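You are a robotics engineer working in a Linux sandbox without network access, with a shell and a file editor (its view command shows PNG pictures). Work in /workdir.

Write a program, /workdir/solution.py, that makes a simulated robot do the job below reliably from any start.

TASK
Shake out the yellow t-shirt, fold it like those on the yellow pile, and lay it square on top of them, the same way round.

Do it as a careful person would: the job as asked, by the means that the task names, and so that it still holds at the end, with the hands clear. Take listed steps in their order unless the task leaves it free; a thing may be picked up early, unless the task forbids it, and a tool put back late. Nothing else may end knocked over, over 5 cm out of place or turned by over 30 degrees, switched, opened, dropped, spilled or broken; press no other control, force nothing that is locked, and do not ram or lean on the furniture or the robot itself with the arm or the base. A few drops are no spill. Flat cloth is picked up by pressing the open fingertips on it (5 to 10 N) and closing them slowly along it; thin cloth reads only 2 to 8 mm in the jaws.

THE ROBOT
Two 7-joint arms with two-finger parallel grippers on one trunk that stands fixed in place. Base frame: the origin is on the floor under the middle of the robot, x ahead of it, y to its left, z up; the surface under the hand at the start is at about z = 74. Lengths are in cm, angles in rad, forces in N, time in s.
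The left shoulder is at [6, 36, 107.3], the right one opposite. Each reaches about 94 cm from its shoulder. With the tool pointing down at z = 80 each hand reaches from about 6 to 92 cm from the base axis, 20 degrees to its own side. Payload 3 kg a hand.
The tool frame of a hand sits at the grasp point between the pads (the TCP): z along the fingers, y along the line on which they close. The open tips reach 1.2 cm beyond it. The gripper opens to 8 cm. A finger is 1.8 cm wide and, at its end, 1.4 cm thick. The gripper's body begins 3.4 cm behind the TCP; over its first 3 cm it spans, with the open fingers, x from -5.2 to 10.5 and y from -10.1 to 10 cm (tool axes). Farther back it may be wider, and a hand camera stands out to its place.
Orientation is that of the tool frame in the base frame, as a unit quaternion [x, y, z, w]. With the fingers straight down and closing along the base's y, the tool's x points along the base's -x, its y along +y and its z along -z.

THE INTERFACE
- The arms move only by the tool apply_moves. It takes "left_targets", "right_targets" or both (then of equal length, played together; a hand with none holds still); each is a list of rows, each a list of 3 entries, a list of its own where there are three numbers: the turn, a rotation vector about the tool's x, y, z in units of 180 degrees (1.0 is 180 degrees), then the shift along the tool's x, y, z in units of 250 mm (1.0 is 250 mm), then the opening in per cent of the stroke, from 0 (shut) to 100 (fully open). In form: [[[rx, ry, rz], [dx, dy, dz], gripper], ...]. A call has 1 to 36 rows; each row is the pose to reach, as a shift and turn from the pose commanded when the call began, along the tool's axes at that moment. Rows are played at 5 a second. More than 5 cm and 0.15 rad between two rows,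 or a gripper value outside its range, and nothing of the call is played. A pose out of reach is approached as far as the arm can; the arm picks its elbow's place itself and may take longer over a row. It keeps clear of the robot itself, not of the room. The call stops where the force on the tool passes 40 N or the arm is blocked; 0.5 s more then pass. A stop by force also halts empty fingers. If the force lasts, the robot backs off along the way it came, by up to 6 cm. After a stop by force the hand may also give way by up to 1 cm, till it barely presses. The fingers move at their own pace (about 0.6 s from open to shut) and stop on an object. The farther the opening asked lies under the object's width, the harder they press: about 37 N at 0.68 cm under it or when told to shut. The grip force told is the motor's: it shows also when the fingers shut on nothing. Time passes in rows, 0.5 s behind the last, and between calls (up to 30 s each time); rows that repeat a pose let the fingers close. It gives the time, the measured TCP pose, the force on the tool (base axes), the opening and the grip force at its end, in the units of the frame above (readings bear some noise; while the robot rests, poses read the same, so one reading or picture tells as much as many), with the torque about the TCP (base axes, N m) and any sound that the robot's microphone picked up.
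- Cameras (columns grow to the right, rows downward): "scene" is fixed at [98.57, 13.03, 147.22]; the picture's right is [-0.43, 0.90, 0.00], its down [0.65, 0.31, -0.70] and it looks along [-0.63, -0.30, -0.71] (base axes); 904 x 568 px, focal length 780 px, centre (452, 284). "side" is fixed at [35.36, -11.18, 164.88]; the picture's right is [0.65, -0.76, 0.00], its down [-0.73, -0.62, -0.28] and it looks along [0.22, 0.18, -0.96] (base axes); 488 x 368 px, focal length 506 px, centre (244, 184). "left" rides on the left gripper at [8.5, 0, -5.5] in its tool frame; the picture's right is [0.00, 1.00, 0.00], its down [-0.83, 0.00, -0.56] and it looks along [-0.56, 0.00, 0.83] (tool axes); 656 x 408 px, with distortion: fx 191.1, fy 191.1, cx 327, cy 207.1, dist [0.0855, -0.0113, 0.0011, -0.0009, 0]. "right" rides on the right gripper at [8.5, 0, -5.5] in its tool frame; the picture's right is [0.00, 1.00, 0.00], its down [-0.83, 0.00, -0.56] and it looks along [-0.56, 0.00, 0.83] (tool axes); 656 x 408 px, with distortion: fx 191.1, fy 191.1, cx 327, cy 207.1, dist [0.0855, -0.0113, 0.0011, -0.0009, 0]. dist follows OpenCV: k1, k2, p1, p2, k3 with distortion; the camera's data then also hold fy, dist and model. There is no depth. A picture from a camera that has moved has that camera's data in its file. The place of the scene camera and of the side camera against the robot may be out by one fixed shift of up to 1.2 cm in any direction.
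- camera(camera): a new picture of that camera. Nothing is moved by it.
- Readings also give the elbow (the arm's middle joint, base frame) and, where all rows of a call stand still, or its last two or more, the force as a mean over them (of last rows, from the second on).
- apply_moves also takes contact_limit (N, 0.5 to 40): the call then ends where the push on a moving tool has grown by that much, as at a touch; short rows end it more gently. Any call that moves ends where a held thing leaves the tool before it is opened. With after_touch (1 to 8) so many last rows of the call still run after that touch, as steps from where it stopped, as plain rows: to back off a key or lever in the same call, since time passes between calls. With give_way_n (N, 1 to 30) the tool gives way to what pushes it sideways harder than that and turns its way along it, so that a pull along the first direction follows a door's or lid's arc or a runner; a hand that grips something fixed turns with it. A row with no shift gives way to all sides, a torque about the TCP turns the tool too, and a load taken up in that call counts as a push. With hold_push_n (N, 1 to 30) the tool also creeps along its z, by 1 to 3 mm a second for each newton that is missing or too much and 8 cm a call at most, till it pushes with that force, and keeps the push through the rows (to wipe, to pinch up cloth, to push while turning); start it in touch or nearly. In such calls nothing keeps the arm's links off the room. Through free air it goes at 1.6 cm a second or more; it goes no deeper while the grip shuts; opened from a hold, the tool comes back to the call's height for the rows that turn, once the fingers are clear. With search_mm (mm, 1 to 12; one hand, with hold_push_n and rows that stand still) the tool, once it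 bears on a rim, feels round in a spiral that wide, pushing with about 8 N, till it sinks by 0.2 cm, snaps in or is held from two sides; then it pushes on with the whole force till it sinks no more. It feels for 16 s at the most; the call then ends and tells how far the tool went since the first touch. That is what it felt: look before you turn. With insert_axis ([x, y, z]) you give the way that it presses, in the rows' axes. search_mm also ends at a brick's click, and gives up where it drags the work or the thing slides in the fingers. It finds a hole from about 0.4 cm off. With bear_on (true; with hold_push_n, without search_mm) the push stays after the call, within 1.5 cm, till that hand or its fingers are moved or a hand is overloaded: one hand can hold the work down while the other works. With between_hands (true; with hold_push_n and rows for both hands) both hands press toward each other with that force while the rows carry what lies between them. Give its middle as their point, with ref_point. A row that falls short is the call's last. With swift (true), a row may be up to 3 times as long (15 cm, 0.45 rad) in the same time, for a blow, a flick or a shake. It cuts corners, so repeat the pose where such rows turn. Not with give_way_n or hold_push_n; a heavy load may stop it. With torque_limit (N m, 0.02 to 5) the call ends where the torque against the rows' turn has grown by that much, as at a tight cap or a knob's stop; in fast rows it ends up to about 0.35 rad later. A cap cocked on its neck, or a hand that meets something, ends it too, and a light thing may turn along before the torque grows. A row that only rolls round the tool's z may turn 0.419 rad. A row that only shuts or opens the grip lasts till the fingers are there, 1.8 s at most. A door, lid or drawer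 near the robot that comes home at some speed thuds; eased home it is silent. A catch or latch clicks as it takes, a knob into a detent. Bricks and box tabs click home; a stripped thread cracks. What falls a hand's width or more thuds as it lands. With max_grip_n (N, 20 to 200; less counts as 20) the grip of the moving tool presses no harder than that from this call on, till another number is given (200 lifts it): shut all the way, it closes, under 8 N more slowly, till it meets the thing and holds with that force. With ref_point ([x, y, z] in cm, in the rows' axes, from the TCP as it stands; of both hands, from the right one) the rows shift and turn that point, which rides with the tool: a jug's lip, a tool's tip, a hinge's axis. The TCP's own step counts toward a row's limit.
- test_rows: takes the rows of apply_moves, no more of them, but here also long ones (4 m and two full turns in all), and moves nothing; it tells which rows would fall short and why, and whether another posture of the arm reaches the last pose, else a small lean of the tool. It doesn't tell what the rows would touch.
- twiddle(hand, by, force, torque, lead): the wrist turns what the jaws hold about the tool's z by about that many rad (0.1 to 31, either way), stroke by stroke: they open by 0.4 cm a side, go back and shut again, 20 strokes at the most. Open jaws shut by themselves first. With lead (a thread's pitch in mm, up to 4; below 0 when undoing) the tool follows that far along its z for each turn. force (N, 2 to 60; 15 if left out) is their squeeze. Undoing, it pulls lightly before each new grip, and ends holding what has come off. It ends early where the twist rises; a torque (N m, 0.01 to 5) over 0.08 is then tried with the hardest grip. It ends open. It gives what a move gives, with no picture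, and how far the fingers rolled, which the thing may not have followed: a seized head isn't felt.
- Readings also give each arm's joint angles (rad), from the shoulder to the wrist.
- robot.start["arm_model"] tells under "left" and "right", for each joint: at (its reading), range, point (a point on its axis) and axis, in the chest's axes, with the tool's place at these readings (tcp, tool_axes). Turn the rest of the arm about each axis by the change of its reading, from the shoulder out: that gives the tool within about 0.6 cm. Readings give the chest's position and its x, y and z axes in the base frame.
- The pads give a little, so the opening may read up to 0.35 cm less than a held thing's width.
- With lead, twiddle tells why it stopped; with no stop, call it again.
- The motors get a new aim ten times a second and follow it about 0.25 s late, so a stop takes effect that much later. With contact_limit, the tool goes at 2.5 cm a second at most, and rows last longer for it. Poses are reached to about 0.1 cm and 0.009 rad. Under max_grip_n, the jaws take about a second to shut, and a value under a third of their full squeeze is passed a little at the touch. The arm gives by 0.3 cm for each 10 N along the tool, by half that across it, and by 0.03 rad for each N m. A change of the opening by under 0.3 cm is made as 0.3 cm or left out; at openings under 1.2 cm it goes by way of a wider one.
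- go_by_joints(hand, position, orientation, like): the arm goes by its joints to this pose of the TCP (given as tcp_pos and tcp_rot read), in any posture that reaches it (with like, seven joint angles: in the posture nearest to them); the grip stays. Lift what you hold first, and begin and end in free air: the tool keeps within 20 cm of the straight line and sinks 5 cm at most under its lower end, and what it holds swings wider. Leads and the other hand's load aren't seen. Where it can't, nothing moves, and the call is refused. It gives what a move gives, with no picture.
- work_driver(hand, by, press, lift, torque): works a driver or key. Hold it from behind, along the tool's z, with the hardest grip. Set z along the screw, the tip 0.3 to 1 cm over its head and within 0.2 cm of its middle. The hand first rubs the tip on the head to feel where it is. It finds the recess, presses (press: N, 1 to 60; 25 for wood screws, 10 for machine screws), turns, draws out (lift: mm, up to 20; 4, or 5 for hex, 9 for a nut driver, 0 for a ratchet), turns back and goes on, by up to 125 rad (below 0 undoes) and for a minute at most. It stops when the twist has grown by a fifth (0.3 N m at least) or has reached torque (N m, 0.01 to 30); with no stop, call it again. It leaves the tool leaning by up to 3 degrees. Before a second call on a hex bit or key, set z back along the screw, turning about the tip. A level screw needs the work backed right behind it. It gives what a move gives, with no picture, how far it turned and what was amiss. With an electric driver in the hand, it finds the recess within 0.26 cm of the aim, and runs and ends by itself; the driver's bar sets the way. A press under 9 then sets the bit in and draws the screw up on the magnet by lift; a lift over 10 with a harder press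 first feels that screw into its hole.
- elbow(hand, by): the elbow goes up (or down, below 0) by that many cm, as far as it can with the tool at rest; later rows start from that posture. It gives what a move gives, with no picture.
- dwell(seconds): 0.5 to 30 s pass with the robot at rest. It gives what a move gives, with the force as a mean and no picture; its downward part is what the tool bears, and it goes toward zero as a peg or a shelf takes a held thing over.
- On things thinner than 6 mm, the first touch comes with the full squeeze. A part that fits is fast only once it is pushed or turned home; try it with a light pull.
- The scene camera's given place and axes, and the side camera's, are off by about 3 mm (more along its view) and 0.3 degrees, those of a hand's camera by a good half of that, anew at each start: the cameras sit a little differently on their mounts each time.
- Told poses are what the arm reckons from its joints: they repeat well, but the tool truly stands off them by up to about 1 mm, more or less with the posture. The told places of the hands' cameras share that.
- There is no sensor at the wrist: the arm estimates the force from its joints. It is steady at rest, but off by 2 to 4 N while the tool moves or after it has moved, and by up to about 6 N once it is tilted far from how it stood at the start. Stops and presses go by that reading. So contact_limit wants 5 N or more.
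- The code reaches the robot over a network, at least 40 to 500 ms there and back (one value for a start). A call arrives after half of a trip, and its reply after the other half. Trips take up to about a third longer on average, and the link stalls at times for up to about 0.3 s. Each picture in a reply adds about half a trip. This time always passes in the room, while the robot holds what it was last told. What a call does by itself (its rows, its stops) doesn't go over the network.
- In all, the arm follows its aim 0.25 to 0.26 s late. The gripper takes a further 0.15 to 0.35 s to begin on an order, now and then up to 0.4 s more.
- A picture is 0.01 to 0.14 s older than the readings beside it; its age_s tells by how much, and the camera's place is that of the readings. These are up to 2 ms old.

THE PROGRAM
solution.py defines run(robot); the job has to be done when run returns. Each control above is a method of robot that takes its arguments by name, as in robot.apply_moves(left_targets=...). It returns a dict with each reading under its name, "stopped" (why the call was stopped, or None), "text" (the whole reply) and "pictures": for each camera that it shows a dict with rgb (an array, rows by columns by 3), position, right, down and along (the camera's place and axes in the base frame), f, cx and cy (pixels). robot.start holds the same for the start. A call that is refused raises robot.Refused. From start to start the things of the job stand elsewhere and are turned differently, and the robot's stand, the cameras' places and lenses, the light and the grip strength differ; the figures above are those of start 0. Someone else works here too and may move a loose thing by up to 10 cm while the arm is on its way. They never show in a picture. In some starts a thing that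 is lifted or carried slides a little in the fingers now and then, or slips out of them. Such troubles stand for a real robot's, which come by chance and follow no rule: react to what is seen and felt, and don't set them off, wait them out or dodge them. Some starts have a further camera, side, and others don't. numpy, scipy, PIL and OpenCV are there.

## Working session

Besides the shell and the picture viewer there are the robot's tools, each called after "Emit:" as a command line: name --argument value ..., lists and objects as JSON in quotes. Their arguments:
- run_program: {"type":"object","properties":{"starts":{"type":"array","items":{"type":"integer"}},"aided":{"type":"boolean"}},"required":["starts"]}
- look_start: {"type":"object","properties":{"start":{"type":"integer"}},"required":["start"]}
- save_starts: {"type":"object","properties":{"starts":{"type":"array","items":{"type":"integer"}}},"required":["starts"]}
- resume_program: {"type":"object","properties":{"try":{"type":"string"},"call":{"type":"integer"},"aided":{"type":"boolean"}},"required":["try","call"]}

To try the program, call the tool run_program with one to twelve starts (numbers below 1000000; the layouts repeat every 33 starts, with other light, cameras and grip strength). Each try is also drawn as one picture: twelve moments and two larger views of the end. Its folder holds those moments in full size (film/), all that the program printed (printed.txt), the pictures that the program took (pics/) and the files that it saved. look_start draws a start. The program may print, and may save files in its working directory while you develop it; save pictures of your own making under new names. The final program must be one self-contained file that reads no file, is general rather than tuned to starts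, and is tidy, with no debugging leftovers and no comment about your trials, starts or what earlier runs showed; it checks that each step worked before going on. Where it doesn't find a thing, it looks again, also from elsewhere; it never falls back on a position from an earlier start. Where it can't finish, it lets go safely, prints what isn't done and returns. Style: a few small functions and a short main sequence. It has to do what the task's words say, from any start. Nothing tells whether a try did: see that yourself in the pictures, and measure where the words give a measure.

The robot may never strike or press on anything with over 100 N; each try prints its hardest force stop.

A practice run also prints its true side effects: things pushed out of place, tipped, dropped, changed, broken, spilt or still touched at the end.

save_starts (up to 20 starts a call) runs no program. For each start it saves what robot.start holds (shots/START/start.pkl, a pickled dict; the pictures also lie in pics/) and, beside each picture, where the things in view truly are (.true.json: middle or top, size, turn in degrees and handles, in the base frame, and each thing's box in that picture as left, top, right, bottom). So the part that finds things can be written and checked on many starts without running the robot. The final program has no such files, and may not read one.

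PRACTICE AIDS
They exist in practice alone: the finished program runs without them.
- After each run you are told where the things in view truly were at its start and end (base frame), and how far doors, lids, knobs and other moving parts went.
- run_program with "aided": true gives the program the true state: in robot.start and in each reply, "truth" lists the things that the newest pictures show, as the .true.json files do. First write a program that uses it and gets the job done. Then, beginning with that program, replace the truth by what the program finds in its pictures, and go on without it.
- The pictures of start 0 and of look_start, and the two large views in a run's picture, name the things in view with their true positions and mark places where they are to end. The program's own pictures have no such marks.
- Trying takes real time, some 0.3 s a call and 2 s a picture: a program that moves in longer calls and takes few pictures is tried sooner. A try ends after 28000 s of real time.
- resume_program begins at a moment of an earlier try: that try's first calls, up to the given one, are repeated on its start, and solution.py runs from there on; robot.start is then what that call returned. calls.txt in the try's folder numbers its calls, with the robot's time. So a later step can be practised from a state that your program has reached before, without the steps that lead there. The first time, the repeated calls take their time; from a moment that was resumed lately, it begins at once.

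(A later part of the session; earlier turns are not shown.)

```bash
cd /workdir; cat dev/pick.py; cat dev/tv.py; cat dev/brief.sh; cat dev/flare.py; C=170 V='^tension|^run-up' sh dev/brief.sh 025 | head -300
```

```text
"""pick.py run regex offset [starts]: files of the pictures just before log lines that match"""
import sys,glob,re,os
run,rx,which=sys.argv[1],sys.argv[2],sys.argv[3]
for d in sorted(glob.glob(f'/workdir/runs/{run}_*'),key=lambda d:int(d.split('start')[-1])):
    if len(sys.argv)>4 and d.split('start')[-1] not in sys.argv[4:]: continue
    last=None; out=[]
    for l in open(d+'/log.txt'):
        m=re.match(r'\[(\d+)\] look (left|right)',l)
        if m: last=f'{d}/c{int(m[1]):03d}_{m[2]}.png'
        elif re.match(rx,l): out.append(last)
    print(*(out if which=='all' else out[int(which):][:1] if len(out)>max(int(which),-int(which)-1) else []))
"""tv.py out cols file... : top views centred on the shirt, with true key points"""
import sys; sys.path.insert(0,'/workdir/dev')
from vis import *; from mont import montage
import os
out,cols=sys.argv[1],int(sys.argv[2])
hx,hy,res=[float(v) for v in os.environ.get('BOX','32,38,0.2').split(',')]
ims=[];fs=sys.argv[3:]
for f in fs:
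    p=load(f); t=p.get('truth')
    if 'C' in os.environ: c=[float(v) for v in os.environ['C'].split(',')]
    elif t: c=t['centre']
    else:
        big=top(p,74.3,20,110,-30,70,0.5,False).astype(float); b,g,r=np.moveaxis(big,-1,0)
        m=((r-b>0.3*(r+b)+4)&(g>0.55*r)&(g<0.95*r)).astype(np.uint8)
        n,lab,st,ce=cv2.connectedComponentsWithStats(m)
        ok=[i for i in range(1,n) if st[i,4]>400]
        i=min(ok,key=lambda i:ce[i][0]) if ok else 0
        c=[110-ce[i][1]*0.5,70-ce[i][0]*0.5]
    x1,y1=round(c[0]+hx),round(c[1]+hy)
    im=top(p,z=float(os.environ.get('Z',74.3)),x0=x1-2*hx,x1=x1,y0=y1-2*hy,y1=y1,res=res)
    if t and not os.environ.get('NOT'):
        for q,col in zip(t['own_corners']+[t['neck']],[(0,0,255),(255,0,255),(255,0,0),(255,255,0),(0,0,0)]):
            cv2.circle(im,(int((y1-q[1])/res),int((x1-q[0])/res)),3,col,-1)
    ims.append(im)
cv2.imwrite(out,montage(ims,cols,labels=[f.split('runs/')[-1].replace('start','').replace('.png','') for f in fs]))
for d in /workdir/runs/$1_*; do echo "== $d"; grep -E "^[a-zA-Z]|STOP|MISS" $d/log.txt | sed "s/[{}']//g; s/, /,/g; s/: /:/g; s/ F\[[^]]*\]//g; s/ q\[[^]]*\]//g" | cut -c1-${C:-210} | grep -Ev "${V:-^site}"; done
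import sys,glob,re,ast,numpy as np
for d in sorted(glob.glob(f'/workdir/runs/{sys.argv[1]}_*'),key=lambda d:int(d.split('start')[-1])):
    own=None; out=[]; hands=None
    for l in open(d+'/log.txt'):
        m=re.search(r'look (\w+) own (\[\[.*?\]\]) neck (\[.*?\]) open \S+ top ([\d.]+)',l)
        if m:
            own=np.array(ast.literal_eval(m[2])); neck=np.array(ast.literal_eval(m[3])); top=m[4]
            if m[1]=='scene' and hands is not None and hands[0][2]>95:
                mid=(hands[0]+hands[1])/2
                out.append('   hang  u '+str(np.round(mid[1]-np.r_[own[:,1],neck[1]],1))+' dx '+str(np.round(np.r_[own[:,0],neck[0]]-mid[0],1))+' dz '+str(np.round(mid[2]-np.r_[own[:,2],neck[2]],1)))
        m=re.search(r'l:(\[.*?\]).* r:(\[.*?\])',l)
        if m: hands=[np.array(ast.literal_eval(g)) for g in m.groups()]
        if l.startswith('strip'):
            n=ast.literal_eval(re.findall(r'\[.*?\]',l)[0]); a=float(l.split()[3]); dn=np.array([np.cos(a),np.sin(a)]); sd=np.array([-dn[1],dn[0]])
            p=np.vstack([own,neck])[:,:2]-n
            out.append('   strip u '+str(np.round(p@sd,1))+' v '+str(np.round(p@dn,1))+' '+re.findall(r'\[.*?\]',l)[1])
        m=re.match(r'pile (?:box )?(\[.*?\]) (\S+) (\[.*?\])',l)
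        if m:
            c=np.array(ast.literal_eval(m[1])); a=float(m[2]); dn2=np.array([np.cos(a),np.sin(a)]); sd2=np.array([-dn2[1],dn2[0]])
            if 'box' not in l: c=c-dn2*11.4
        if l.startswith('stack'):
            p=np.vstack([own,neck])[:,:2]-c
            out.append('   laid  u '+str(np.round(p@sd2,1))+' v '+str(np.round(p@dn2,1))+' top '+top+' '+l.strip()[6:34])
    if any('laid' in o for o in out): print(d[-10:]); print(*[o for i,o in enumerate(out) if not (i+1<len(out) and 'strip' in o and 'strip' in out[i+1])],sep='\n')
== /workdir/runs/025_start0
site [55.4,-43.4] -3.118 [20.5,22.8,3.4,31.2,37.0,6.6,6.6,4.6]
tail [46.2,4.2] [-0.2,-1.0] length 48.7
tail [46.0,-8.6] [0.2,-1.0] length 58.2
fit [57.1,-8.5] 136.6 coll:(1.0,1.0),shou:(1.0,1.0),slee:(0.7,1.0),cuff:(0.0,1.0),armp:(0.0,1.0),side:(0.0,0.8),hem:(0.0,0.0) [-16.8,43.6]
fit [45.5,-18.5] 86.5 coll:(1.0,1.0),shou:(0.4,1.0),slee:(0.0,1.0),cuff:(0.0,0.9),armp:(0.0,0.8),side:(0.0,1.0),hem:(0.2,0.6) 73.0 67.0
line [-9.8,1.0] [-9.8,46.0] True True
strip [52.8,-17.2] 1.57 [20.3,46.6] 0.944 431 [-1.5,13.3]
pile [55.4,-43.3] -3.117 [20.5,22.8] 0.94
pile [55.4,-43.3] -3.118 [20.5,22.8] 0.94
pile [54.7,-38.1] -3.047 [20.5,22.9] 0.93
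strip [52.8,-17.4] 1.57 [20.3,46.8] 0.942 419 [-1.5,13.5]
stack [-1.7,-1.7] [1.2,1.2] 473 [-0.3,0.3]
pile [54.7,-37.7] -3.058 [23.1,25.2] 0.93
pile [54.5,-41.0] -3.142 [22.8,25.3] 0.94
pile [54.4,-41.7] 3.119 [23.0,25.3] 0.94
pile [54.4,-41.8] 3.119 [23.0,25.3] 0.94
END None
== /workdir/runs/025_start10
site [45.7,-43.6] -3.112 [20.3,22.7,3.6,21.5,37.0,6.4,6.4,0.0]
tail [45.6,4.8] [-0.7,-0.8] length 48.1
tail [49.2,-0.3] [-0.2,-1.0] length 51.8
fit [28.1,-12.9] 63.7 coll:(0.0,0.1),shou:(0.0,1.0),slee:(0.0,1.0),cuff:(0.0,0.9),armp:(0.0,1.0),side:(0.0,0.9),hem:(0.7,0.6) [12.0,44.5]
tail [48.9,-1.7] [0.4,-0.9] length 52.9
fit [9.4,-2.5] 20.5 coll:(0.0,0.0),shou:(0.0,0.0),slee:(0.0,0.0),cuff:(0.0,0.1),armp:(0.0,0.3),side:(0.2,0.9),hem:(0.4,0.8) [23.4,38.2]
[57] t=129.1 w=1483 n=11 g25 hold_push_n l:[33.1,-14.0,75.2] y-1.63 L-0.00,0.00 o2.5 STOP stopped in row 8 (left hand):the force on the tool passed its limit at 40 N (the
tail [45.4,-3.5] [-0.1,-1.0] length 54.3
fit [51.8,-8.0] 135.1 coll:(1.0,1.0),shou:(1.0,1.0),slee:(0.3,1.0),cuff:(0.0,1.0),armp:(0.0,0.5),side:(0.0,0.2),hem:(0.0,0.0) [-18.8,39.7]
fit [81.2,3.8] -174.5 coll:(0.0,0.0),shou:(0.0,0.0),slee:(0.0,0.0),cuff:(0.0,0.0),armp:(0.0,0.0),side:(0.7,0.1),hem:(0.9,1.0) 58.0 67.0
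SETBACK the shirt does not lie open
straighten left 195.7 [0.023,-0.56,-0.361,2.456,-0.202,1.22,-0.222]
straighten right 200.9 [-0.093,-0.553,-0.202,2.48,-0.108,1.213,-0.232]
tail [51.7,-1.3] [-0.1,-1.0] length 52.7
fit [53.9,-8.3] 130.3 coll:(1.0,1.0),shou:(1.0,1.0),slee:(0.4,1.0),cuff:(0.0,0.9),armp:(0.0,0.8),side:(0.0,0.9),hem:(0.0,0.0) [-13.6,42.2]
fit [45.3,-19.4] 91.5 coll:(0.8,0.9),shou:(0.0,0.6),slee:(0.0,1.0),cuff:(0.0,1.0),armp:(0.0,0.8),side:(0.0,1.0),hem:(0.5,1.0) 66.0 64.0
line [-9.8,2.1] [-9.8,46.3] True False
fit [44.6,-17.0] 90.5 coll:(1.0,1.0),shou:(0.3,1.0),slee:(0.0,1.0),cuff:(0.0,1.0),armp:(0.0,0.8),side:(0.0,1.0),hem:(0.5,1.0) 0.0 0.0
line [-9.8,0.8] [-9.8,47.0] False True
fit [44.1,-18.2] 89.7 coll:(1.0,1.0),shou:(0.3,1.0),slee:(0.0,1.0),cuff:(0.0,1.0),armp:(0.0,0.8),side:(0.0,1.0),hem:(0.5,1.0) 0.0 3.0
line [-9.8,0.6] [-9.8,46.8] True True
[136] t=330.1 w=3111 n=11 g30 hold_push_n r:[53.9,-16.2,75.5] y1.57 L-0.00,-0.00 o0.91 l:[54.1,27.2,75.6] y-1.58 L-0.00,0.00 o0.94 STOP stopped in row 10 (left hand):the 
strip [54.3,-17.9] 1.58 [19.4,47.5] 0.977 498 [-1.5,14.7]
pile [45.8,-43.6] -3.117 [20.3,22.6] 0.94
[151] t=366.8 w=3390 n=11 g4 hold_push_n l:[60.0,6.2,76.0] y-3.13 L-0.39,-0.05 o1.13 r:[48.6,6.0,76.0] y0.01 L0.39,0.08 o1.25 STOP stopped in row 10 (left hand):the held 
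stack [-0.2,-2.0] [2.5,1.0] 519 [0.7,-0.7]
END None
== /workdir/runs/025_start12
site [50.9,-28.5] 3.142 [20.3,22.6,3.6,26.5,37.0,12.5,12.5,0.0]
tail [48.1,17.7] [-0.2,-1.0] length 49.6
tail [44.4,7.7] [0.0,-1.0] length 57.2
fit [57.4,-0.7] 139.6 coll:(1.0,1.0),shou:(1.0,1.0),slee:(0.9,1.0),cuff:(0.6,1.0),armp:(0.7,0.8),side:(0.0,0.7),hem:(0.0,0.0) [-17.4,41.6]
fit [45.7,-12.0] 88.9 coll:(0.0,0.0),shou:(0.0,0.3),slee:(0.0,1.0),cuff:(0.0,1.0),armp:(0.0,0.8),side:(0.0,0.9),hem:(0.3,0.7) 176.0 193.0
line [-9.8,2.4] [-9.8,46.3] True False
fit [45.4,-11.0] 89.6 coll:(1.0,1.0),shou:(0.5,1.0),slee:(0.0,1.0),cuff:(0.0,1.0),armp:(0.0,0.8),side:(0.0,1.0),hem:(0.5,1.0) 0.0 0.0
line [-9.8,1.0] [-9.8,46.4] False True
fit [44.1,-11.7] 88.5 coll:(1.0,1.0),shou:(0.3,1.0),slee:(0.0,1.0),cuff:(0.0,1.0),armp:(0.0,0.7),side:(0.0,1.0),hem:(0.5,1.0) 12.0 9.0
line [-9.8,0.3] [-9.8,47.0] True True
strip [53.8,-12.1] 1.57 [20.8,47.5] 0.96 444 [-2.2,14.3]
pile [50.9,-28.5] 3.142 [20.3,22.6] 0.95
stack [-2.3,-1.6] [2.9,1.1] 469 [0.2,-0.3]
SETBACK the shirt does not lie square on the pile
[98] t=265.1 w=2500 n=11 g52 hold_push_n r:[50.8,-28.5,80.1] y-0.00 L-0.00,-0.00 o0.69 STOP stopped in row 10 (right hand):the held thing left the tool; the commanded pos
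straighten left 296.5 [0.073,-0.145,0.033,1.986,0.024,1.508,0.103]
straighten right 300.6 [0.398,0.101,0.147,1.688,0.091,1.518,0.534]
tail [52.0,38.7] [-0.0,-1.0] length 34.5
tail [53.6,9.7] [-0.2,-1.0] length 56.0
fit [17.9,0.3] 47.7 coll:(0.0,0.0),shou:(0.0,0.0),slee:(0.0,0.5),cuff:(0.0,0.8),armp:(0.0,0.8),side:(0.0,1.0),hem:(0.4,1.0) [12.2,41.9]
tail [42.9,13.7] [0.2,-1.0] length 52.9
fit [17.2,36.7] -46.3 coll:(0.0,0.0),shou:(0.0,0.0),slee:(0.0,0.0),cuff:(0.0,0.0),armp:(0.0,0.0),side:(0.6,0.1),hem:(0.6,1.0) [15.8,12.0]
[163] t=445.1 w=3730 n=11 g28 hold_push_n l:[35.8,-9.8,75.2] y-1.48 L-0.00,0.00 o3.5 STOP stopped in row 7 (left hand):the force on the tool passed its limit at 40 N (the
tail [45.7,10.2] [0.5,-0.9] length 55.3
fit [54.4,-0.4] 139.2 coll:(1.0,1.0),shou:(1.0,1.0),slee:(0.6,1.0),cuff:(0.0,0.9),armp:(0.0,0.8),side:(0.0,0.5),hem:(0.0,0.0) [-18.8,39.3]
fit [80.9,12.5] 179.8 coll:(0.0,0.0),shou:(0.0,0.0),slee:(0.0,0.0),cuff:(0.0,0.0),armp:(0.0,0.0),side:(0.7,0.0),hem:(0.9,1.0) 85.0 113.0
SETBACK the shirt does not lie open
END the shirt does not lie open
== /workdir/runs/025_start15
site [60.3,-38.4] -3.118 [20.3,22.6,3.6,36.2,37.0,8.0,8.0,4.4]
tail [44.1,8.6] [-0.4,-0.9] length 49.2
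tail [48.5,-3.6] [0.4,-0.9] length 58.2
fit [57.1,-7.4] 136.7 coll:(1.0,1.0),shou:(1.0,1.0),slee:(0.6,1.0),cuff:(0.0,1.0),armp:(0.0,0.8),side:(0.0,0.8),hem:(0.0,0.0) [-17.1,43.7]
fit [44.9,-18.3] 86.2 coll:(0.0,0.5),shou:(0.0,0.9),slee:(0.0,1.0),cuff:(0.0,0.9),armp:(0.0,0.8),side:(0.0,1.0),hem:(0.7,1.0) 67.0 65.0
line [-9.8,1.6] [-9.8,46.4] True True
strip [53.6,-15.4] 1.57 [20.1,47.1] 0.972 487 [-1.5,14.2]
pile [60.3,-38.4] -3.118 [20.3,22.6] 0.94
pile [60.3,-38.4] -3.118 [20.3,22.6] 0.94
pile [59.6,-33.4] -3.07 [20.3,22.5] 0.94
strip [53.6,-15.4] 1.57 [20.1,47.1] 0.972 478 [-1.6,14.1]
stack [-1.2,-1.1] [1.4,1.4] 488 [0.2,0.4]
pile [59.1,-33.3] 3.142 [22.8,24.0] 0.94
pile [58.3,-36.9] 3.061 [22.7,24.1] 0.94
pile [58.2,-37.3] 3.031 [22.7,24.1] 0.94
END None
== /workdir/runs/025_start17
site [75.7,-33.5] -3.118 [20.4,22.7,3.6,51.0,49.0,8.0,25.3,21.8]
tail [58.2,14.2] [-0.2,-1.0] length 48.5
tail [58.8,2.2] [0.2,-1.0] length 57.5
fit [67.6,-5.8] 136.6 coll:(1.0,1.0),shou:(1.0,1.0),slee:(0.2,1.0),cuff:(0.0,0.9),armp:(0.0,1.0),side:(0.0,0.7),hem:(0.0,0.0) [-16.9,41.5]
fit [58.0,-17.9] 93.2 coll:(0.0,0.2),shou:(0.0,0.5),slee:(0.0,1.0),cuff:(0.0,1.0),armp:(0.0,0.8),side:(0.0,1.0),hem:(0.2,1.0) 59.0 69.0
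line [-9.8,2.4] [-9.8,45.3] True False
fit [57.7,-15.0] 92.1 coll:(1.0,1.0),shou:(0.1,1.0),slee:(0.0,1.0),cuff:(0.0,1.0),armp:(0.0,0.8),side:(0.0,1.0),hem:(0.3,1.0) 0.0 0.0
line [-9.8,0.8] [-9.8,46.8] False True
fit [56.2,-15.9] 88.1 coll:(0.9,1.0),shou:(0.0,1.0),slee:(0.0,1.0),cuff:(0.0,1.0),armp:(0.0,0.7),side:(0.0,1.0),hem:(0.4,1.0) 23.0 26.0
line [-9.8,0.4] [-9.8,46.8] True True
strip [66.7,1.5] 1.6 [19.8,47.5] 0.971 446 [-1.3,14.0]
pile [75.6,-33.5] -3.109 [20.4,22.7] 0.94
pile [75.6,-33.5] -3.111 [20.4,22.8] 0.94
pile [74.8,-11.7] -3.031 [20.4,22.8] 0.93
strip [66.6,1.7] 1.6 [19.8,47.3] 0.973 438 [-1.4,13.8]
stack [-3.5,-3.8] [3.7,-0.0] 345 [2.2,-1.2]
SETBACK the shirt does not lie square on the pile
pile [74.8,-11.7] -3.031 [20.4,22.8] 0.94
pile [77.2,-33.1] -3.094 [20.4,22.7] 0.94
straighten left 360.8 [0.169,0.255,-0.016,1.485,0.042,1.604,0.152]
straighten right 363.9 [0.052,0.731,-0.045,0.894,0.04,1.707,0.017]
tail [62.7,36.8] [-0.6,-0.8] length 32.0
tail [60.0,40.8] [-0.4,-0.9] length 28.5
SETBACK the shirt is not in view
END the shirt is not in view
== /workdir/runs/025_start19
site [50.6,-48.6] -3.117 [20.3,22.6,3.4,26.2,37.0,1.4,1.4,5.6]
tail [45.3,-1.4] [-0.4,-0.9] length 49.0
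tail [49.0,-13.0] [0.5,-0.9] length 57.7
fit [55.9,-13.3] 136.4 coll:(1.0,1.0),shou:(1.0,1.0),slee:(0.6,1.0),cuff:(0.0,0.9),armp:(0.0,1.0),side:(0.0,0.6),hem:(0.0,0.0) [-17.2,42.4]
fit [81.9,4.8] -179.2 coll:(0.0,0.0),shou:(0.0,0.0),slee:(0.0,0.0),cuff:(0.2,0.0),armp:(0.0,0.0),side:(0.0,0.9),hem:(1.0,1.0) 64.0 61.0
SETBACK the shirt does not lie open
straighten left 126.8 [-0.176,-0.546,-0.147,2.489,-0.075,1.197,-0.279]
straighten right 128.2 [0.087,-0.59,-0.346,2.48,-0.208,1.234,-0.133]
[56] t=137.3 w=1324 n=11 g33 hold_push_n l:[36.5,21.4,75.2] y-1.02 L-0.00,0.00 o2.52 STOP stopped in row 9 (left hand):the force on the tool passed its limit at 40 N (the
tail [46.2,-0.5] [-0.2,-1.0] length 48.3
tail [41.3,-4.9] [-0.4,-0.9] length 52.1
fit [20.8,23.6] -54.9 coll:(0.0,0.0),shou:(0.0,0.0),slee:(0.6,0.0),cuff:(0.9,0.0),armp:(0.7,0.0),side:(1.0,0.0),hem:(1.0,0.3) [15.5,6.2]
[84] t=219.8 w=2106 n=11 g21 hold_push_n l:[33.7,-18.3,75.2] y-2.30 L-0.00,0.00 o3.8 STOP stopped in row 7 (left hand):the force on the tool passed its limit at 40 N (the
tail [45.6,-7.3] [-0.0,-1.0] length 53.4
fit [48.4,-14.7] 130.7 coll:(1.0,1.0),shou:(0.9,1.0),slee:(0.1,1.0),cuff:(0.0,1.0),armp:(0.0,0.0),side:(0.0,0.0),hem:(0.0,0.0) [-19.3,39.9]
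fit [44.3,-23.4] 88.8 coll:(0.9,0.0),shou:(0.1,0.9),slee:(0.0,0.9),cuff:(0.0,0.6),armp:(0.0,0.8),side:(0.0,0.9),hem:(0.7,1.0) 113.0 130.0
line [-9.8,1.1] [-9.8,46.1] True True
strip [53.0,-21.9] 1.57 [20.7,46.3] 0.96 449 [-3.7,13.2]
pile [50.6,-48.6] -3.118 [20.3,22.6] 0.94
pile [50.6,-48.6] -3.118 [20.3,22.6] 0.94
pile [49.8,-42.7] -3.051 [20.3,22.6] 0.94
strip [53.0,-22.1] 1.57 [20.8,46.5] 0.954 433 [-3.8,13.3]
stack [-3.0,-1.2] [2.0,1.3] 429 [0.2,0.8]
SETBACK the shirt does not lie square on the pile
pile [49.3,-42.7] -2.94 [24.7,24.5] 0.89
pile [50.5,-46.1] -2.908 [24.4,24.4] 0.9
pile [50.7,-46.5] -2.897 [24.4,24.5] 0.9
pile [50.7,-46.6] -2.885 [24.4,24.5] 0.9
END the shirt does not lie square on the pile
== /workdir/runs/025_start24
site [60.6,-23.4] -3.113 [20.5,22.8,3.4,36.5,37.0,17.6,17.6,0.0]
tail [53.2,24.5] [0.0,-1.0] length 48.7
tail [37.7,15.1] [-0.3,-0.9] length 56.5
fit [57.1,3.7] 135.6 coll:(1.0,1.0),shou:(1.0,1.0),slee:(0.2,1.0),cuff:(0.0,1.0),armp:(0.0,1.0),side:(0.0,0.7),hem:(0.0,0.0) [-15.2,43.0]
fit [46.4,-6.9] 91.4 coll:(0.0,0.2),shou:(0.0,0.7),slee:(0.0,1.0),cuff:(0.0,0.9),armp:(0.0,0.8),side:(0.0,1.0),hem:(0.4,1.0) 62.0 72.0
line [-9.8,1.8] [-9.8,46.5] True True
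strip [53.5,-6.0] 1.58 [20.3,47.2] 0.957 510 [-1.1,14.1]
pile [60.7,-23.4] -3.112 [20.5,22.8] 0.94
stack [-1.8,-1.5] [3.8,1.1] 503 [-0.2,-0.2]
SETBACK the shirt does not lie square on the pile
straighten left 202.9 [-0.017,-0.154,0.023,1.993,0.005,1.504,-0.002]
straighten right 204.5 [0.442,0.216,0.187,1.545,0.08,1.555,0.623]
SETBACK the shirt is not in view
straighten left 241.7 [-0.262,-0.45,-0.229,2.393,-0.101,1.189,-0.435]
straighten right 243.1 [-0.318,-0.552,0.0,2.48,0.003,1.218,-0.319]
tail [53.4,42.2] [0.2,-1.0] length 36.1
tail [45.8,28.5] [0.1,-1.0] length 45.5
tail [41.8,30.5] [-0.1,-1.0] length 44.5
tail [51.5,28.7] [-0.0,-1.0] length 45.4
tail [46.8,28.0] [0.1,-1.0] length 45.8
tail [48.5,14.4] [-0.4,-0.9] length 56.0
fit [55.6,5.0] 137.3 coll:(1.0,1.0),shou:(1.0,1.0),slee:(0.4,1.0),cuff:(0.0,0.9),armp:(0.0,0.8),side:(0.0,0.7),hem:(0.0,0.0) [-16.5,40.5]
fit [47.4,-8.0] 92.9 coll:(0.0,0.2),shou:(0.0,0.8),slee:(0.0,1.0),cuff:(0.0,0.9),armp:(0.0,0.8),side:(0.0,1.0),hem:(0.3,0.9) 0.0 0.0
line [-9.8,1.9] [-9.8,46.6] False True
fit [45.1,-5.3] 90.6 coll:(1.0,1.0),shou:(0.3,1.0),slee:(0.0,1.0),cuff:(0.0,0.9),armp:(0.0,1.0),side:(0.0,1.0),hem:(0.5,1.0) 42.0 49.0
line [-9.8,0.3] [-9.8,46.8] True True
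strip [54.6,-6.2] 1.62 [20.2,47.0] 0.96 476 [-1.2,13.5]
pile [60.2,-23.5] -3.112 [20.4,22.7] 0.95
stack [-2.3,-1.6] [0.7,1.3] 475 [-0.6,-0.2]
END None
== /workdir/runs/025_start25
site [65.6,-43.6] -3.118 [20.5,22.8,3.2,41.0,39.0,6.4,9.2,15.9]
tail [47.4,3.6] [-0.3,-0.9] length 48.9
tail [43.5,-6.5] [-0.0,-1.0] length 56.9
fit [59.6,-8.6] 136.7 coll:(1.0,1.0),shou:(1.0,1.0),slee:(0.4,1.0),cuff:(0.0,1.0),armp:(0.0,0.8),side:(0.0,0.8),hem:(0.0,0.0) [-16.4,43.8]
fit [46.5,-20.0] 87.3 coll:(0.9,1.0),shou:(0.0,1.0),slee:(0.0,1.0),cuff:(0.0,0.9),armp:(0.0,0.8),side:(0.0,1.0),hem:(0.0,0.9) 61.0 49.0
line [-9.8,1.4] [-9.8,46.4] True True
strip [55.6,-15.4] 1.58 [20.0,47.3] 0.959 462 [-0.6,13.8]
pile [65.6,-43.6] 3.142 [20.5,22.6] 0.94
pile [65.6,-43.6] -3.113 [20.5,22.8] 0.94
pile [61.7,-18.6] -3.045 [38.1,27.3] 0.7
pile [61.7,-18.6] -3.054 [37.8,27.3] 0.75
pile [61.7,-18.6] -3.054 [37.7,27.2] 0.76
SETBACK the pile would not slide
pile [61.7,-18.6] -3.056 [37.6,27.2] 0.76
pile [62.8,-32.8] -2.79 [33.3,26.6] 0.79
pile [64.2,-36.0] -2.721 [32.1,26.3] 0.79
pile [65.0,-37.2] -2.678 [31.7,26.0] 0.8
SETBACK the pile would not slide
pile [65.1,-37.5] -2.678 [31.6,26.0] 0.8
pile [65.3,-37.8] -2.657 [31.7,26.0] 0.8
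pile [65.3,-37.7] -2.655 [31.8,26.0] 0.8
pile [65.2,-37.8] -2.678 [31.5,26.1] 0.8
SETBACK the pile would not slide
pile [65.3,-37.9] -2.652 [31.5,26.0] 0.8
pile [65.3,-38.0] -2.678 [31.4,26.1] 0.8
pile [65.3,-38.0] -2.678 [31.4,26.1] 0.8
pile [65.4,-38.0] -2.652 [31.6,25.9] 0.8
SETBACK the pile would not slide
pile [65.3,-37.9] -2.678 [31.4,26.2] 0.8
pile [65.3,-38.0] -2.678 [31.4,26.1] 0.8
pile [65.4,-38.0] -2.667 [31.5,26.1] 0.8
pile [65.4,-38.0] -2.667 [31.5,26.1] 0.8
END the pile would not slide
== /workdir/runs/025_start29
site [55.9,-38.5] 3.142 [20.3,22.6,2.6,32.0,37.0,8.0,8.0,0.5]
tail [47.2,10.0] [-0.1,-1.0] length 47.9
tail [37.6,6.6] [-0.3,-0.9] length 51.7
fit [81.0,12.2] -177.2 coll:(0.0,0.0),shou:(0.0,0.0),slee:(0.0,0.0),cuff:(0.0,0.0),armp:(0.0,0.0),side:(0.0,0.2),hem:(1.0,1.0) [-23.7,42.9]
tail [52.9,-0.5] [0.2,-1.0] length 56.1
fit [54.6,27.5] -134.9 coll:(1.0,1.0),shou:(1.0,1.0),slee:(1.0,0.2),cuff:(1.0,0.0),armp:(1.0,0.0),side:(0.5,0.0),hem:(0.1,0.0) [-17.8,7.1]
[57] t=143.4 w=1606 n=11 g25 hold_push_n l:[33.4,-13.6,75.2] y-1.98 L-0.00,0.00 o1.63 STOP stopped in row 9 (left hand):the force on the tool passed its limit at 40 N (th
tail [34.7,0.8] [-0.6,-0.8] length 56.6
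fit [58.2,-4.7] 142.5 coll:(1.0,1.0),shou:(1.0,1.0),slee:(1.0,1.0),cuff:(0.2,1.0),armp:(0.3,1.0),side:(0.0,0.7),hem:(0.0,0.0) [-18.6,41.0]
fit [82.0,5.1] 177.8 coll:(0.0,0.0),shou:(0.0,0.0),slee:(0.0,0.0),cuff:(0.0,0.0),armp:(0.0,0.0),side:(0.7,0.0),hem:(0.9,1.0) 64.0 66.0
SETBACK the shirt does not lie open
straighten left 220.8 [-0.051,-0.536,-0.325,2.452,-0.171,1.208,-0.269]
straighten right 222.7 [-0.33,-0.562,0.01,2.496,-0.002,1.206,-0.318]
tail [49.1,1.8] [0.4,-0.9] length 54.1
fit [54.9,-6.6] 133.5 coll:(1.0,1.0),shou:(1.0,1.0),slee:(0.5,1.0),cuff:(0.0,0.9),armp:(0.0,0.8),side:(0.0,0.8),hem:(0.0,0.0) [-15.7,42.5]
fit [44.4,-17.7] 87.8 coll:(0.0,0.0),shou:(0.0,0.3),slee:(0.0,1.0),cuff:(0.0,0.9),armp:(0.0,0.7),side:(0.0,1.0),hem:(0.5,1.0) 126.0 127.0
line [-9.8,2.8] [-9.8,46.7] True False
fit [44.3,-15.6] 89.7 coll:(1.0,1.0),shou:(0.3,1.0),slee:(0.0,1.0),cuff:(0.0,0.9),armp:(0.0,1.0),side:(0.0,1.0),hem:(0.4,1.0) 0.0 0.0
line [-9.8,0.7] [-9.8,46.2] False True
fit [43.7,-15.4] 90.4 coll:(1.0,1.0),shou:(0.2,1.0),slee:(0.0,1.0),cuff:(0.0,0.9),armp:(0.0,1.0),side:(0.0,1.0),hem:(0.4,1.0) 4.0 0.0
line [-9.8,0.5] [-9.8,46.6] True True
strip [53.8,-16.2] 1.57 [20.3,46.8] 0.959 415 [-3.1,13.6]
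pile [55.8,-38.5] -3.119 [20.4,22.8] 0.94
pile [55.8,-38.5] -3.119 [20.4,22.8] 0.94
strip [53.8,-16.2] 1.57 [20.3,46.8] 0.958 411 [-3.0,13.7]
stack [-2.2,-1.7] [3.7,0.7] 465 [0.2,0.1]
SETBACK the shirt does not lie square on the pile
END the shirt does not lie square on the pile
== /workdir/runs/025_start3
site [60.6,-48.5] -3.099 [20.4,22.8,3.0,36.2,37.0,1.5,3.0,14.5]
tail [48.8,-1.5] [-0.1,-1.0] length 49.1
tail [49.9,-13.6] [0.3,-1.0] length 58.2
fit [56.8,-14.7] 135.3 coll:(1.0,1.0),shou:(1.0,1.0),slee:(0.4,1.0),cuff:(0.0,1.0),armp:(0.0,0.8),side:(0.0,0.9),hem:(0.0,0.0) [-16.8,44.4]
fit [44.4,-24.5] 84.3 coll:(0.9,1.0),shou:(0.0,1.0),slee:(0.0,1.0),cuff:(0.0,1.0),armp:(0.0,0.8),side:(0.0,1.0),hem:(0.7,1.0) 44.0 11.0
line [-9.8,1.4] [-9.8,46.5] True True
strip [53.7,-21.3] 1.58 [19.2,47.6] 0.971 418 [-1.1,14.1]
pile [60.6,-48.6] -3.117 [20.4,22.7] 0.94
pile [60.7,-48.4] -3.113 [20.4,22.7] 0.94
[66] t=132.4 w=1437 n=7 g66 r:[60.8,-49.3,76.4] y-1.54 L-0.01,0.34 o8.0 STOP stopped in row 5 (right hand):the force on the tool passed its limit at 40 N (the reading
SETBACK stopped in row 5 (right hand):the force on the tool passed its limit at 40 N (the readings are from after the stop); the commanded pose is now the measured one
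pile [60.0,-38.0] -3.045 [20.9,22.7] 0.93
pile [60.2,-47.9] -3.117 [20.4,22.7] 0.94
straighten left 152.4 [0.072,-0.579,-0.361,2.478,-0.202,1.22,-0.169]
straighten right 154.2 [-0.072,0.176,-0.148,1.735,-0.016,1.421,-0.216]
tail [44.5,-10.3] [-0.5,-0.9] length 55.8
fit [16.2,23.5] -31.3 coll:(0.0,0.0),shou:(0.0,0.0),slee:(0.0,0.0),cuff:(0.0,0.0),armp:(0.0,0.0),side:(1.0,0.1),hem:(1.0,0.4) [15.1,15.2]
tail [43.4,-6.3] [0.2,-1.0] length 52.9
fit [12.9,-10.8] 31.8 coll:(0.0,0.0),shou:(0.0,0.0),slee:(0.0,0.0),cuff:(0.0,0.0),armp:(0.0,0.0),side:(0.1,0.9),hem:(1.0,0.3) [20.2,40.9]
tail [50.8,-2.5] [-0.1,-1.0] length 49.9
tail [44.8,3.2] [0.2,-1.0] length 45.7
tail [39.6,-2.6] [-0.3,-1.0] length 50.7
fit [82.8,3.3] -179.9 coll:(0.0,0.0),shou:(0.0,0.0),slee:(0.0,0.0),cuff:(0.0,0.0),armp:(0.0,0.0),side:(0.2,0.3),hem:(1.0,1.0) [-23.7,45.8]
tail [49.2,-4.2] [0.0,-1.0] length 51.1
fit [49.1,21.3] -140.2 coll:(1.0,1.0),shou:(1.0,0.6),slee:(1.0,0.0),cuff:(0.8,0.0),armp:(0.0,0.0),side:(0.0,0.0),hem:(0.0,0.0) [-12.2,5.6]
[173] t=401.3 w=3513 n=5 g18 swift l:[37.6,-11.0,84.0] y-1.77 L-0.01,-0.00 o4.48 MISS 5.7 
cp_pos:[42.01,-48.01,111.74]
right_tcp_rot:[-0.002,1.0,-0.003,-0.003]
right_contact_force:[2.2,-0.9,-1.3]
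right_moment:[0.11,0.38,-0.02]
right_opening:8.0
right_finger_force:0.0
right_joint angles:[-0.934,-0.648,0.522,2.48,0.314,1.258,-0.609]
right_elbow:[1.41,-22.79,136.82]
left joints allow a turn about the tools z of:[3.491,-1.92]
chest position:[0.02,0.01,107.3]
chest axes:[[1.0,0.0,0.0],[0.0,1.0,0.0],[0.0,0.0,1.0]]
stops so far:1,the hardest at 40 N
SETBACK the left hand fell short
END the left hand fell short
== /workdir/runs/025_start4
site [50.8,-18.6] -3.111 [20.6,22.9,3.0,26.5,37.0,22.4,22.4,0.0]
tail [47.2,29.4] [-0.4,-0.9] length 48.4
tail [50.2,20.0] [-0.1,-1.0] length 55.4
fit [19.7,6.1] 51.8 coll:(0.0,0.0),shou:(0.0,0.0),slee:(0.0,0.8),cuff:(0.0,0.8),armp:(0.0,0.0),side:(0.0,0.3),hem:(0.7,1.0) [13.3,44.7]
tail [47.1,21.5] [0.1,-1.0] length 54.3
fit [21.0,47.9] -50.1 coll:(0.0,0.0),shou:(0.0,0.0),slee:(0.0,0.0),cuff:(0.0,0.0),armp:(0.0,0.0),side:(0.7,0.1),hem:(0.6,1.0) [13.3,9.1]
tail [44.9,18.7] [0.2,-1.0] length 56.4
fit [56.5,10.1] 140.8 coll:(1.0,1.0),shou:(1.0,1.0),slee:(0.7,1.0),cuff:(0.0,1.0),armp:(0.0,0.8),side:(0.0,0.6),hem:(0.0,0.0) [-18.1,39.9]
fit [81.9,20.9] -178.7 coll:(0.0,0.0),shou:(0.0,0.0),slee:(0.0,0.0),cuff:(0.0,0.0),armp:(0.0,0.0),side:(0.7,0.2),hem:(0.9,1.0) 40.0 54.0
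SETBACK the shirt does not lie open
straighten left 203.0 [-0.543,-0.386,-0.021,2.353,-0.01,1.175,-0.562]
straighten right 205.4 [0.424,-0.689,-0.627,2.473,-0.401,1.278,0.037]
tail [47.4,18.7] [0.2,-1.0] length 56.3
fit [54.8,7.6] 132.3 coll:(1.0,1.0),shou:(1.0,1.0),slee:(0.3,1.0),cuff:(0.0,0.9),armp:(0.0,1.0),side:(0.0,0.8),hem:(0.0,0.0) [-15.0,43.0]
fit [45.1,-4.2] 87.6 coll:(0.0,0.8),shou:(0.0,0.9),slee:(0.0,1.0),cuff:(0.0,0.9),armp:(0.0,0.8),side:(0.0,1.0),hem:(0.6,1.0) 50.0 34.0
line [-9.8,2.0] [-9.8,46.4] True True
```

```bash
cd /workdir; F=$(python3 dev/pick.py 025 'fit \[8' all); echo $F; NOT=1 BOX=32,36,0.2 python3 dev/tv.py viz/ff.png 4 $F
```

```text
/workdir/runs/025_start3/c153_right.png /workdir/runs/025_start4/c079_right.png /workdir/runs/025_start7/c115_right.png /workdir/runs/025_start10/c080_right.png /workdir/runs/025_start12/c186_right.png /workdir/runs/025_start19/c045_right.png /workdir/runs/025_start29/c035_right.png /workdir/runs/025_start29/c080_right.png
```

View /workdir/viz/ff.png

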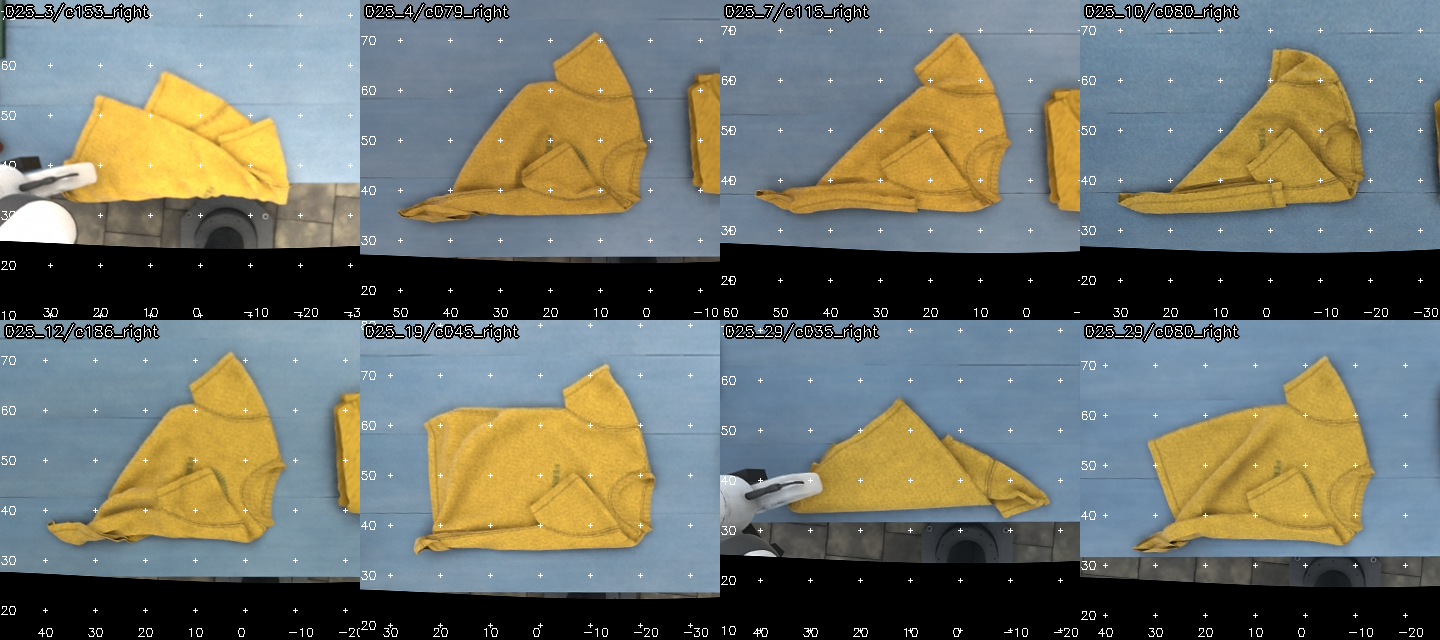

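```bash
cd /workdir; python3 dev/flare.py 025; python3 dev/flare.py 020; cat dev/p_end.py; ls runs | sed 's/_start.*//' | uniq -c
```

```text
025_start0
   strip u [-5.2  3.2 -7.   5.5 -1.8] v [47.5 47.1 11.3  8.7 -0.4] [20.3, 46.8]
   laid  u [-5.1  8.1 -1.3  3.4 -2. ] v [ 0.6  1.   5.7  6.7 -0.5] top 81.9 [-1.7, -1.7] [1.2, 1.2] 473 
   hang  u [49.6 62.8 53.4 57.9 52.7] dx [16.8 16.2 11.6 10.5 18. ] dz [24.9 25.1 25.1 24.5 25.6]
025_start4
   strip u [-4.4  3.1 -6.   5.6 -0.7] v [47.2 46.  11.7  9.  -0.2] [20.1, 46.8]
   laid  u [-5.5 12.2  1.6  0.9  1.8] v [ 1.4  0.6  5.5  4.4 -0.1] top 81.4 [-1.1, -1.3] [3.6, 0.4] 438 
   hang  u [18.5 36.2 25.6 25.  25.8] dx [18.8 19.6 14.7 15.8 20.2] dz [35.2 38.4 35.7 34.6 35.6]
025_start7
   strip u [-4.4  3.  -7.6  6.3 -0.7] v [47.9 48.1 11.8  9.4  0.4] [19.8, 47.6]
   laid  u [-15.2   9.9   7.4  -2.8  -0.1] v [ 2.6 -0.9  1.4  2.5 -0. ] top 81.9 [-3.3, -1.1] [3.9, 0.9] 398 
   hang  u [ 5.2 30.2 27.8 17.6 20.2] dx [12.2 15.7 13.4 12.3 14.8] dz [40.3 40.  35.8 35.6 35.8]
25_start10
   strip u [-3.3  2.8 -5.1  6.5 -0.8] v [48.  47.  12.7 10.   0.1] [19.4, 47.5]
   laid  u [-3.5  7.2  1.8  2.2 -0.1] v [ 0.7  0.5  6.5  6.4 -0. ] top 81.8 [-0.2, -2.0] [2.5, 1.0] 519 
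   hang  u [41.3 52.  46.8 47.2 44.7] dx [14.4 14.9  8.7  8.9 15.2] dz [35.6 35.7 36.  33.8 36.3]
25_start12
   strip u [-3.8  5.6 -3.5  4.9 -0.9] v [47.3 47.3 13.  10.9  0. ] [20.8, 47.5]
   laid  u [-9.4  8.6  4.8  1.6 -0.8] v [ 1.1  0.8  5.9  7.9 -0.1] top 82.2 [-2.3, -1.6] [2.9, 1.1] 469 
   hang  u [-14.  -35.5  -3.2   0.6   8.6] dx [-3.4 -4.6  5.5 28.   1.1] dz [40.8 39.8 40.3 40.1 40.7]
25_start15
   strip u [-3.3  4.1 -5.   4.8 -0.6] v [47.3 47.5 12.8 10.1 -0.2] [20.1, 47.1]
   laid  u [-3.7  9.5  0.9  2.3 -0.4] v [0.8 0.4 9.8 8.1 0.3] top 81.9 [-1.2, -1.1] [1.4, 1.4] 488 
   hang  u [41.4 54.6 45.4 46.8 44.6] dx [18.3 17.9  9.  10.7 18.5] dz [34.8 34.3 34.2 32.8 35.3]
25_start17
   strip u [-3.4  2.4 -5.5  6.3  0.2] v [46.9 46.6 11.3  9.  -0.2] [19.8, 47.3]
   laid  u [-14.4   5.5   2.5  -8.    6.4] v [ 0.7 -0.4  3.4 -1.7 -2.9] top 82.1 [-3.5, -3.8] [3.7, -0.0] 345
   hang  u [-29.  -28.3 -26.2 -27.9 -27.5] dx [31.2 24.7 26.7 33.  36. ] dz [40.6 38.6 40.8 40.8 40.6]
25_start19
   strip u [-5.1  4.4 -2.3  7.  -3.1] v [47.2 45.9 10.2  9.8  0.1] [20.8, 46.5]
   laid  u [-9.5  6.5  5.8  3.1 -3.3] v [1.7 0.8 5.4 6.6 0.7] top 81.9 [-3.0, -1.2] [2.0, 1.3] 429 
   hang  u [44.4 60.  60.  57.4 50.2] dx [15.  18.2 13.6 12.  16.9] dz [25.2 24.2 24.2 24.4 25.2]
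25_start24
   strip u [-3.5  5.1 -5.8  4.5  0. ] v [46.8 47.7 12.   9.  -0.2] [20.3, 47.2]
   laid  u [-4.2  8.7 10.9  0.4 -0.1] v [ 2.6 -0.3  1.9  5.  -0.4] top 82.4 [-1.8, -1.5] [3.8, 1.1] 503 
   strip u [-4.5  7.1 -6.1  6.   0. ] v [47.3 46.1 10.5 10.   0. ] [20.2, 47.0]
   laid  u [-7.1  9.1  0.4  2.9 -1. ] v [ 1.1  1.5  4.8  7.  -0.3] top 82.1 [-2.3, -1.6] [0.7, 1.3] 475 
   hang  u [20.7 36.9 28.3 30.9 26.8] dx [28.3 28.4 24.8 22.7 29.9] dz [35.4 35.  35.8 35.4 36. ]
25_start29
   strip u [-3.3  6.5 -3.   6.1 -1.6] v [47.6 47.2 12.5 10.6 -0.1] [20.3, 46.8]
   laid  u [-5.8 10.9  3.5  0.5 -1.9] v [ 0.1  2.8  5.8  6.9 -0. ] top 82.3 [-2.2, -1.7] [3.7, 0.7] 465 
   hang  u [34.6 51.4 44.  41.  38.4] dx [25.  22.5 19.5 18.2 25.2] dz [36.3 36.3 34.7 34.8 36.1]
020_start0
   strip u [-6.3  0.2 -6.3  5.3 -1.8] v [47.7 42.7 12.2 10.5 -0.5] [19.4, 47.5]
   hang  u [-3.8  3.8 -0.4  2.8 -2.4] dx [-1.7 -1.8 -3.7  2.7 -1.5] dz [21.9 19.7 17.9 14.  22.4]
   laid  u [-2.8  4.8  0.6  3.7 -1.4] v [6.3 6.6 9.3 7.7 6.5] top 83.9 [0.1, 0.5] [1.3, 1.0] 354 [-
020_start1
   strip u [-4.7  2.3 -6.3  5.9 -1.5] v [48.1 46.  12.3  9.9 -0.1] [19.4, 47.8]
   hang  u [-4.4  4.  -1.   2.3 -1.4] dx [ 0.1  0.1 -1.5  1.4  0.8] dz [22.  22.2 16.9 16.9 23.6]
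   laid  u [-7.   5.7 -0.3  3.5 -0.9] v [ 1.1  1.3  5.5  5.6 -1.1] top 82.4 [-1.5, -2.1] [1.3, 0.5] 423 
020_start5
   strip u [-3.6  1.9 -6.8  5.9 -0.2] v [48.  44.9 11.4 10.8 -0.2] [19.2, 47.8]
   hang  u [-9.   5.4 -0.6  2.5  1.6] dx [-1.4 -0.4 -1.4  1.3  2.9] dz [22.5 22.5 17.9 17.9 24.4]
   laid  u [-9.4  5.6 -1.2  2.3  1.1] v [ 1.2  1.1  5.1  5.1 -1.4] top 82.0 [-1.8, -2.6] [1.3, 0.2] 432 
020_start6
   strip u [-3.5  4.3 -4.9  7.1 -0.3] v [48.1 47.3 11.7 10.3  0.5] [19.9, 47.6]
   hang  u [-1.7  6.8  0.   4.6 -0.3] dx [-1.4 -1.2 -1.2  1.5 -0.4] dz [22.7 23.2 18.4 15.8 23. ]
   laid  u [-3.5  6.9  0.1  4.7 -0.4] v [ 0.7  0.6  4.1  6.4 -0.5] top 82.3 [-1.1, -1.9] [1.8, 0.3] 444 
20_start13
   strip u [-3.2  3.4 -4.7  6.3 -0.2] v [47.1 46.7 11.5  9.8 -0.3] [19.8, 47.4]
   hang  u [-4.4  6.9 -0.1  3.5 -0.8] dx [-1.4 -1.1  0.4  2.1  2.2] dz [22.3 23.8 18.4 16.5 24.8]
   laid  u [-5.8  7.7 -0.   4.  -1. ] v [ 1.  -0.5  4.1  5.4 -1.8] top 83.0 [-1.6, -3.4] [0.4, -0.1] 471
20_start15
   strip u [-4.6  1.8 -6.   6.6 -1.7] v [48.  44.5 10.1  9.8 -0.2] [19.5, 47.0]
   hang  u [-3.8  5.9 -1.8  3.4 -2.8] dx [-2.5 -0.1 -2.2  1.9 -1.5] dz [22.3 22.  18.  15.6 22.5]
   laid  u [-3.7  6.9 -1.5  3.8 -1.9] v [5.6 3.4 6.1 6.2 5.5] top 83.2 [-1.3, 0.5] [1.0, 0.7] 495 [


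class Pair2:
    """Both hands as they hold an edge of the cloth between them."""

    def __init__(self, arms, width=None):
        line = (arms.pose["left"] - arms.pose["right"])[:2]
        self.width = np.linalg.norm(line) if width is None else width
        self.angle, self.middle = angle_of(line), arms.pose["right"][:2] + line / 2
        self.yaw = {h: arms.pose[h][YAW] - self.angle for h in HANDS}
        self.lean = {h: np.array([arms.pose[h][LEAN] @ d for d in (heading(self.angle), across(heading(self.angle)))]) for h in HANDS}

    def at(self, xy, height, angle=np.pi / 2, skew=0.0, drag=0.0):
        half, line = np.sqrt(self.width ** 2 - skew ** 2) / 2, heading(angle)
        return {h: to(xy + SIDE[h] * half * line, TABLE + height + SIDE[h] * skew / 2, self.yaw[h] + angle,
                      (self.lean[h] + [0, drag]) @ [line, across(line)]) for h in HANDS}


def edge_along(mask, start, direction):
    line = start + np.outer(np.arange(0, 40, 0.1), direction)
    return line[np.argmax(sample(edge_distance(mask), line) > 0)]


ARCH = [(0.12, 0.5), (0.3, 0.8), (0.5, 0.88), (0.68, 0.7), (0.86, 0.36), (1, 0)]

def arch(start, end, low=2.5):
    span = np.linalg.norm(end - start) / 2
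    return [to(start + s * (end - start), TABLE + 1.5 + s * (low - 1.5) + z * span) for s, z in ARCH]


def fold_flap(arms, mask, frame, line, cuff=(23.4, 14.3), along=True, width=35):
    side = np.sign(frame.sideways[0])
    held = {"left": np.array(cuff) * [side, 1], "right": np.array([16.2 * side, 45.0])}
    spots = {h: spot_on(mask, frame, held[h]) for h in HANDS}
    jaws = {"left": frame.at((-5.6 * side, 9.4)) - frame.neck if along else frame.sideways, "right": frame.down if along else frame.sideways}
    pinch(arms, plan_pinch(arms, spots, jaws), width)
    ends = {h: spots[h] - 2 * (abs(held[h][0]) - line) * side * frame.sideways for h in HANDS}
    arms.move({h: arch(spots[h], ends[h]) for h in HANDS}, speed=15)
    let_go(arms, HANDS, width=width)


def corner_spots(mask, frame, length, inset):
    """The two spots at the frame's end, inside its corners."""
    spots = {}
    for h in HANDS:
        out = frame.sideways * np.sign(frame.sideways[0]) * SIDE[h]
        side = edge_along(mask, frame.at((0, 6)), out) - inset[0] * out
        spots[h] = edge_along(mask, side, -frame.down) + inset[1] * frame.down
    return spots


def half_fold(arms, mask, width=40, along=True):
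    frame, breadth, length = box_of(mask, np.array([0, -1.0]))
    spots = corner_spots(mask, frame, length, (1.8, 1.5))
    poses = plan_pinch(arms, spots, frame.down if along else frame.sideways)
    log("strip", frame.neck, frame.angle, breadth, length, spots, clearance(poses))
    pinch(arms, poses, width)
    arms.move({h: arch(spots[h], spots[h] + (length - 5.5) * frame.down, 3.0) for h in HANDS}, speed=18)
    let_go(arms, HANDS, width=width)


def transfer(arms, mask, pile, width=50, along=True):
    frame, breadth, length = box_of(mask, np.array([0, 1.0]))
    spots = corner_spots(mask, frame, length, (1.8, 2.0))
    poses = plan_pinch(arms, spots, frame.down if along else frame.sideways, turn=np.pi / 2)
    log("packet", frame.neck, frame.angle, breadth, length, spots, clearance(poses))
    pinch(arms, poses, width, height=1.2)
    pair = Pair2(arms)
    top = pair.middle + 16 * frame.down
    arms.move(ways(pair.at(pair.middle + 5 * frame.down, 11, pair.angle), pair.at(top, 25, pair.angle), pair.at(top, 32, pair.angle)))
    arms.picture("scene")
    near = pile - [12.2, 0]
    arms.move(ways(*[pair.at(top + (near - top) * s, 32, pair.angle + (np.pi / 2 - pair.angle) * s) for s in np.linspace(0, 1, 7)[1:]]))
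    arms.picture("scene")
    arms.move(ways(*[pair.at(near, 30)] * 3, pair.at(near, 4 + 21), pair.at(near + [20.5, 0], 4 + 3.5)), speed=15)
    arms.picture("scene")
    let_go(arms, HANDS, width=35)
      1 003
      1 004
      4 005
     12 006
      1 007
      1 008
      1 009
      1 010
      1 011
      1 012
      1 013
      1 014
      4 015
      1 016
      1 017
      1 018
      1 019
     12 020
      1 021
      1 022
      1 023
      1 024
     12 025
```

```bash
cd /workdir; F=$(python3 dev/pick.py 025 '^stack' all); echo $F; Z=78.8 BOX=18,18,0.1 python3 dev/tv.py viz/st.png 5 $F
```

```text
/workdir/runs/025_start0/c081_right.png /workdir/runs/025_start4/c136_right.png /workdir/runs/025_start7/c173_right.png /workdir/runs/025_start10/c159_right.png /workdir/runs/025_start12/c089_right.png /workdir/runs/025_start15/c081_right.png /workdir/runs/025_start17/c105_right.png /workdir/runs/025_start19/c143_right.png /workdir/runs/025_start24/c069_right.png /workdir/runs/025_start24/c222_right.png /workdir/runs/025_start29/c162_right.png
```

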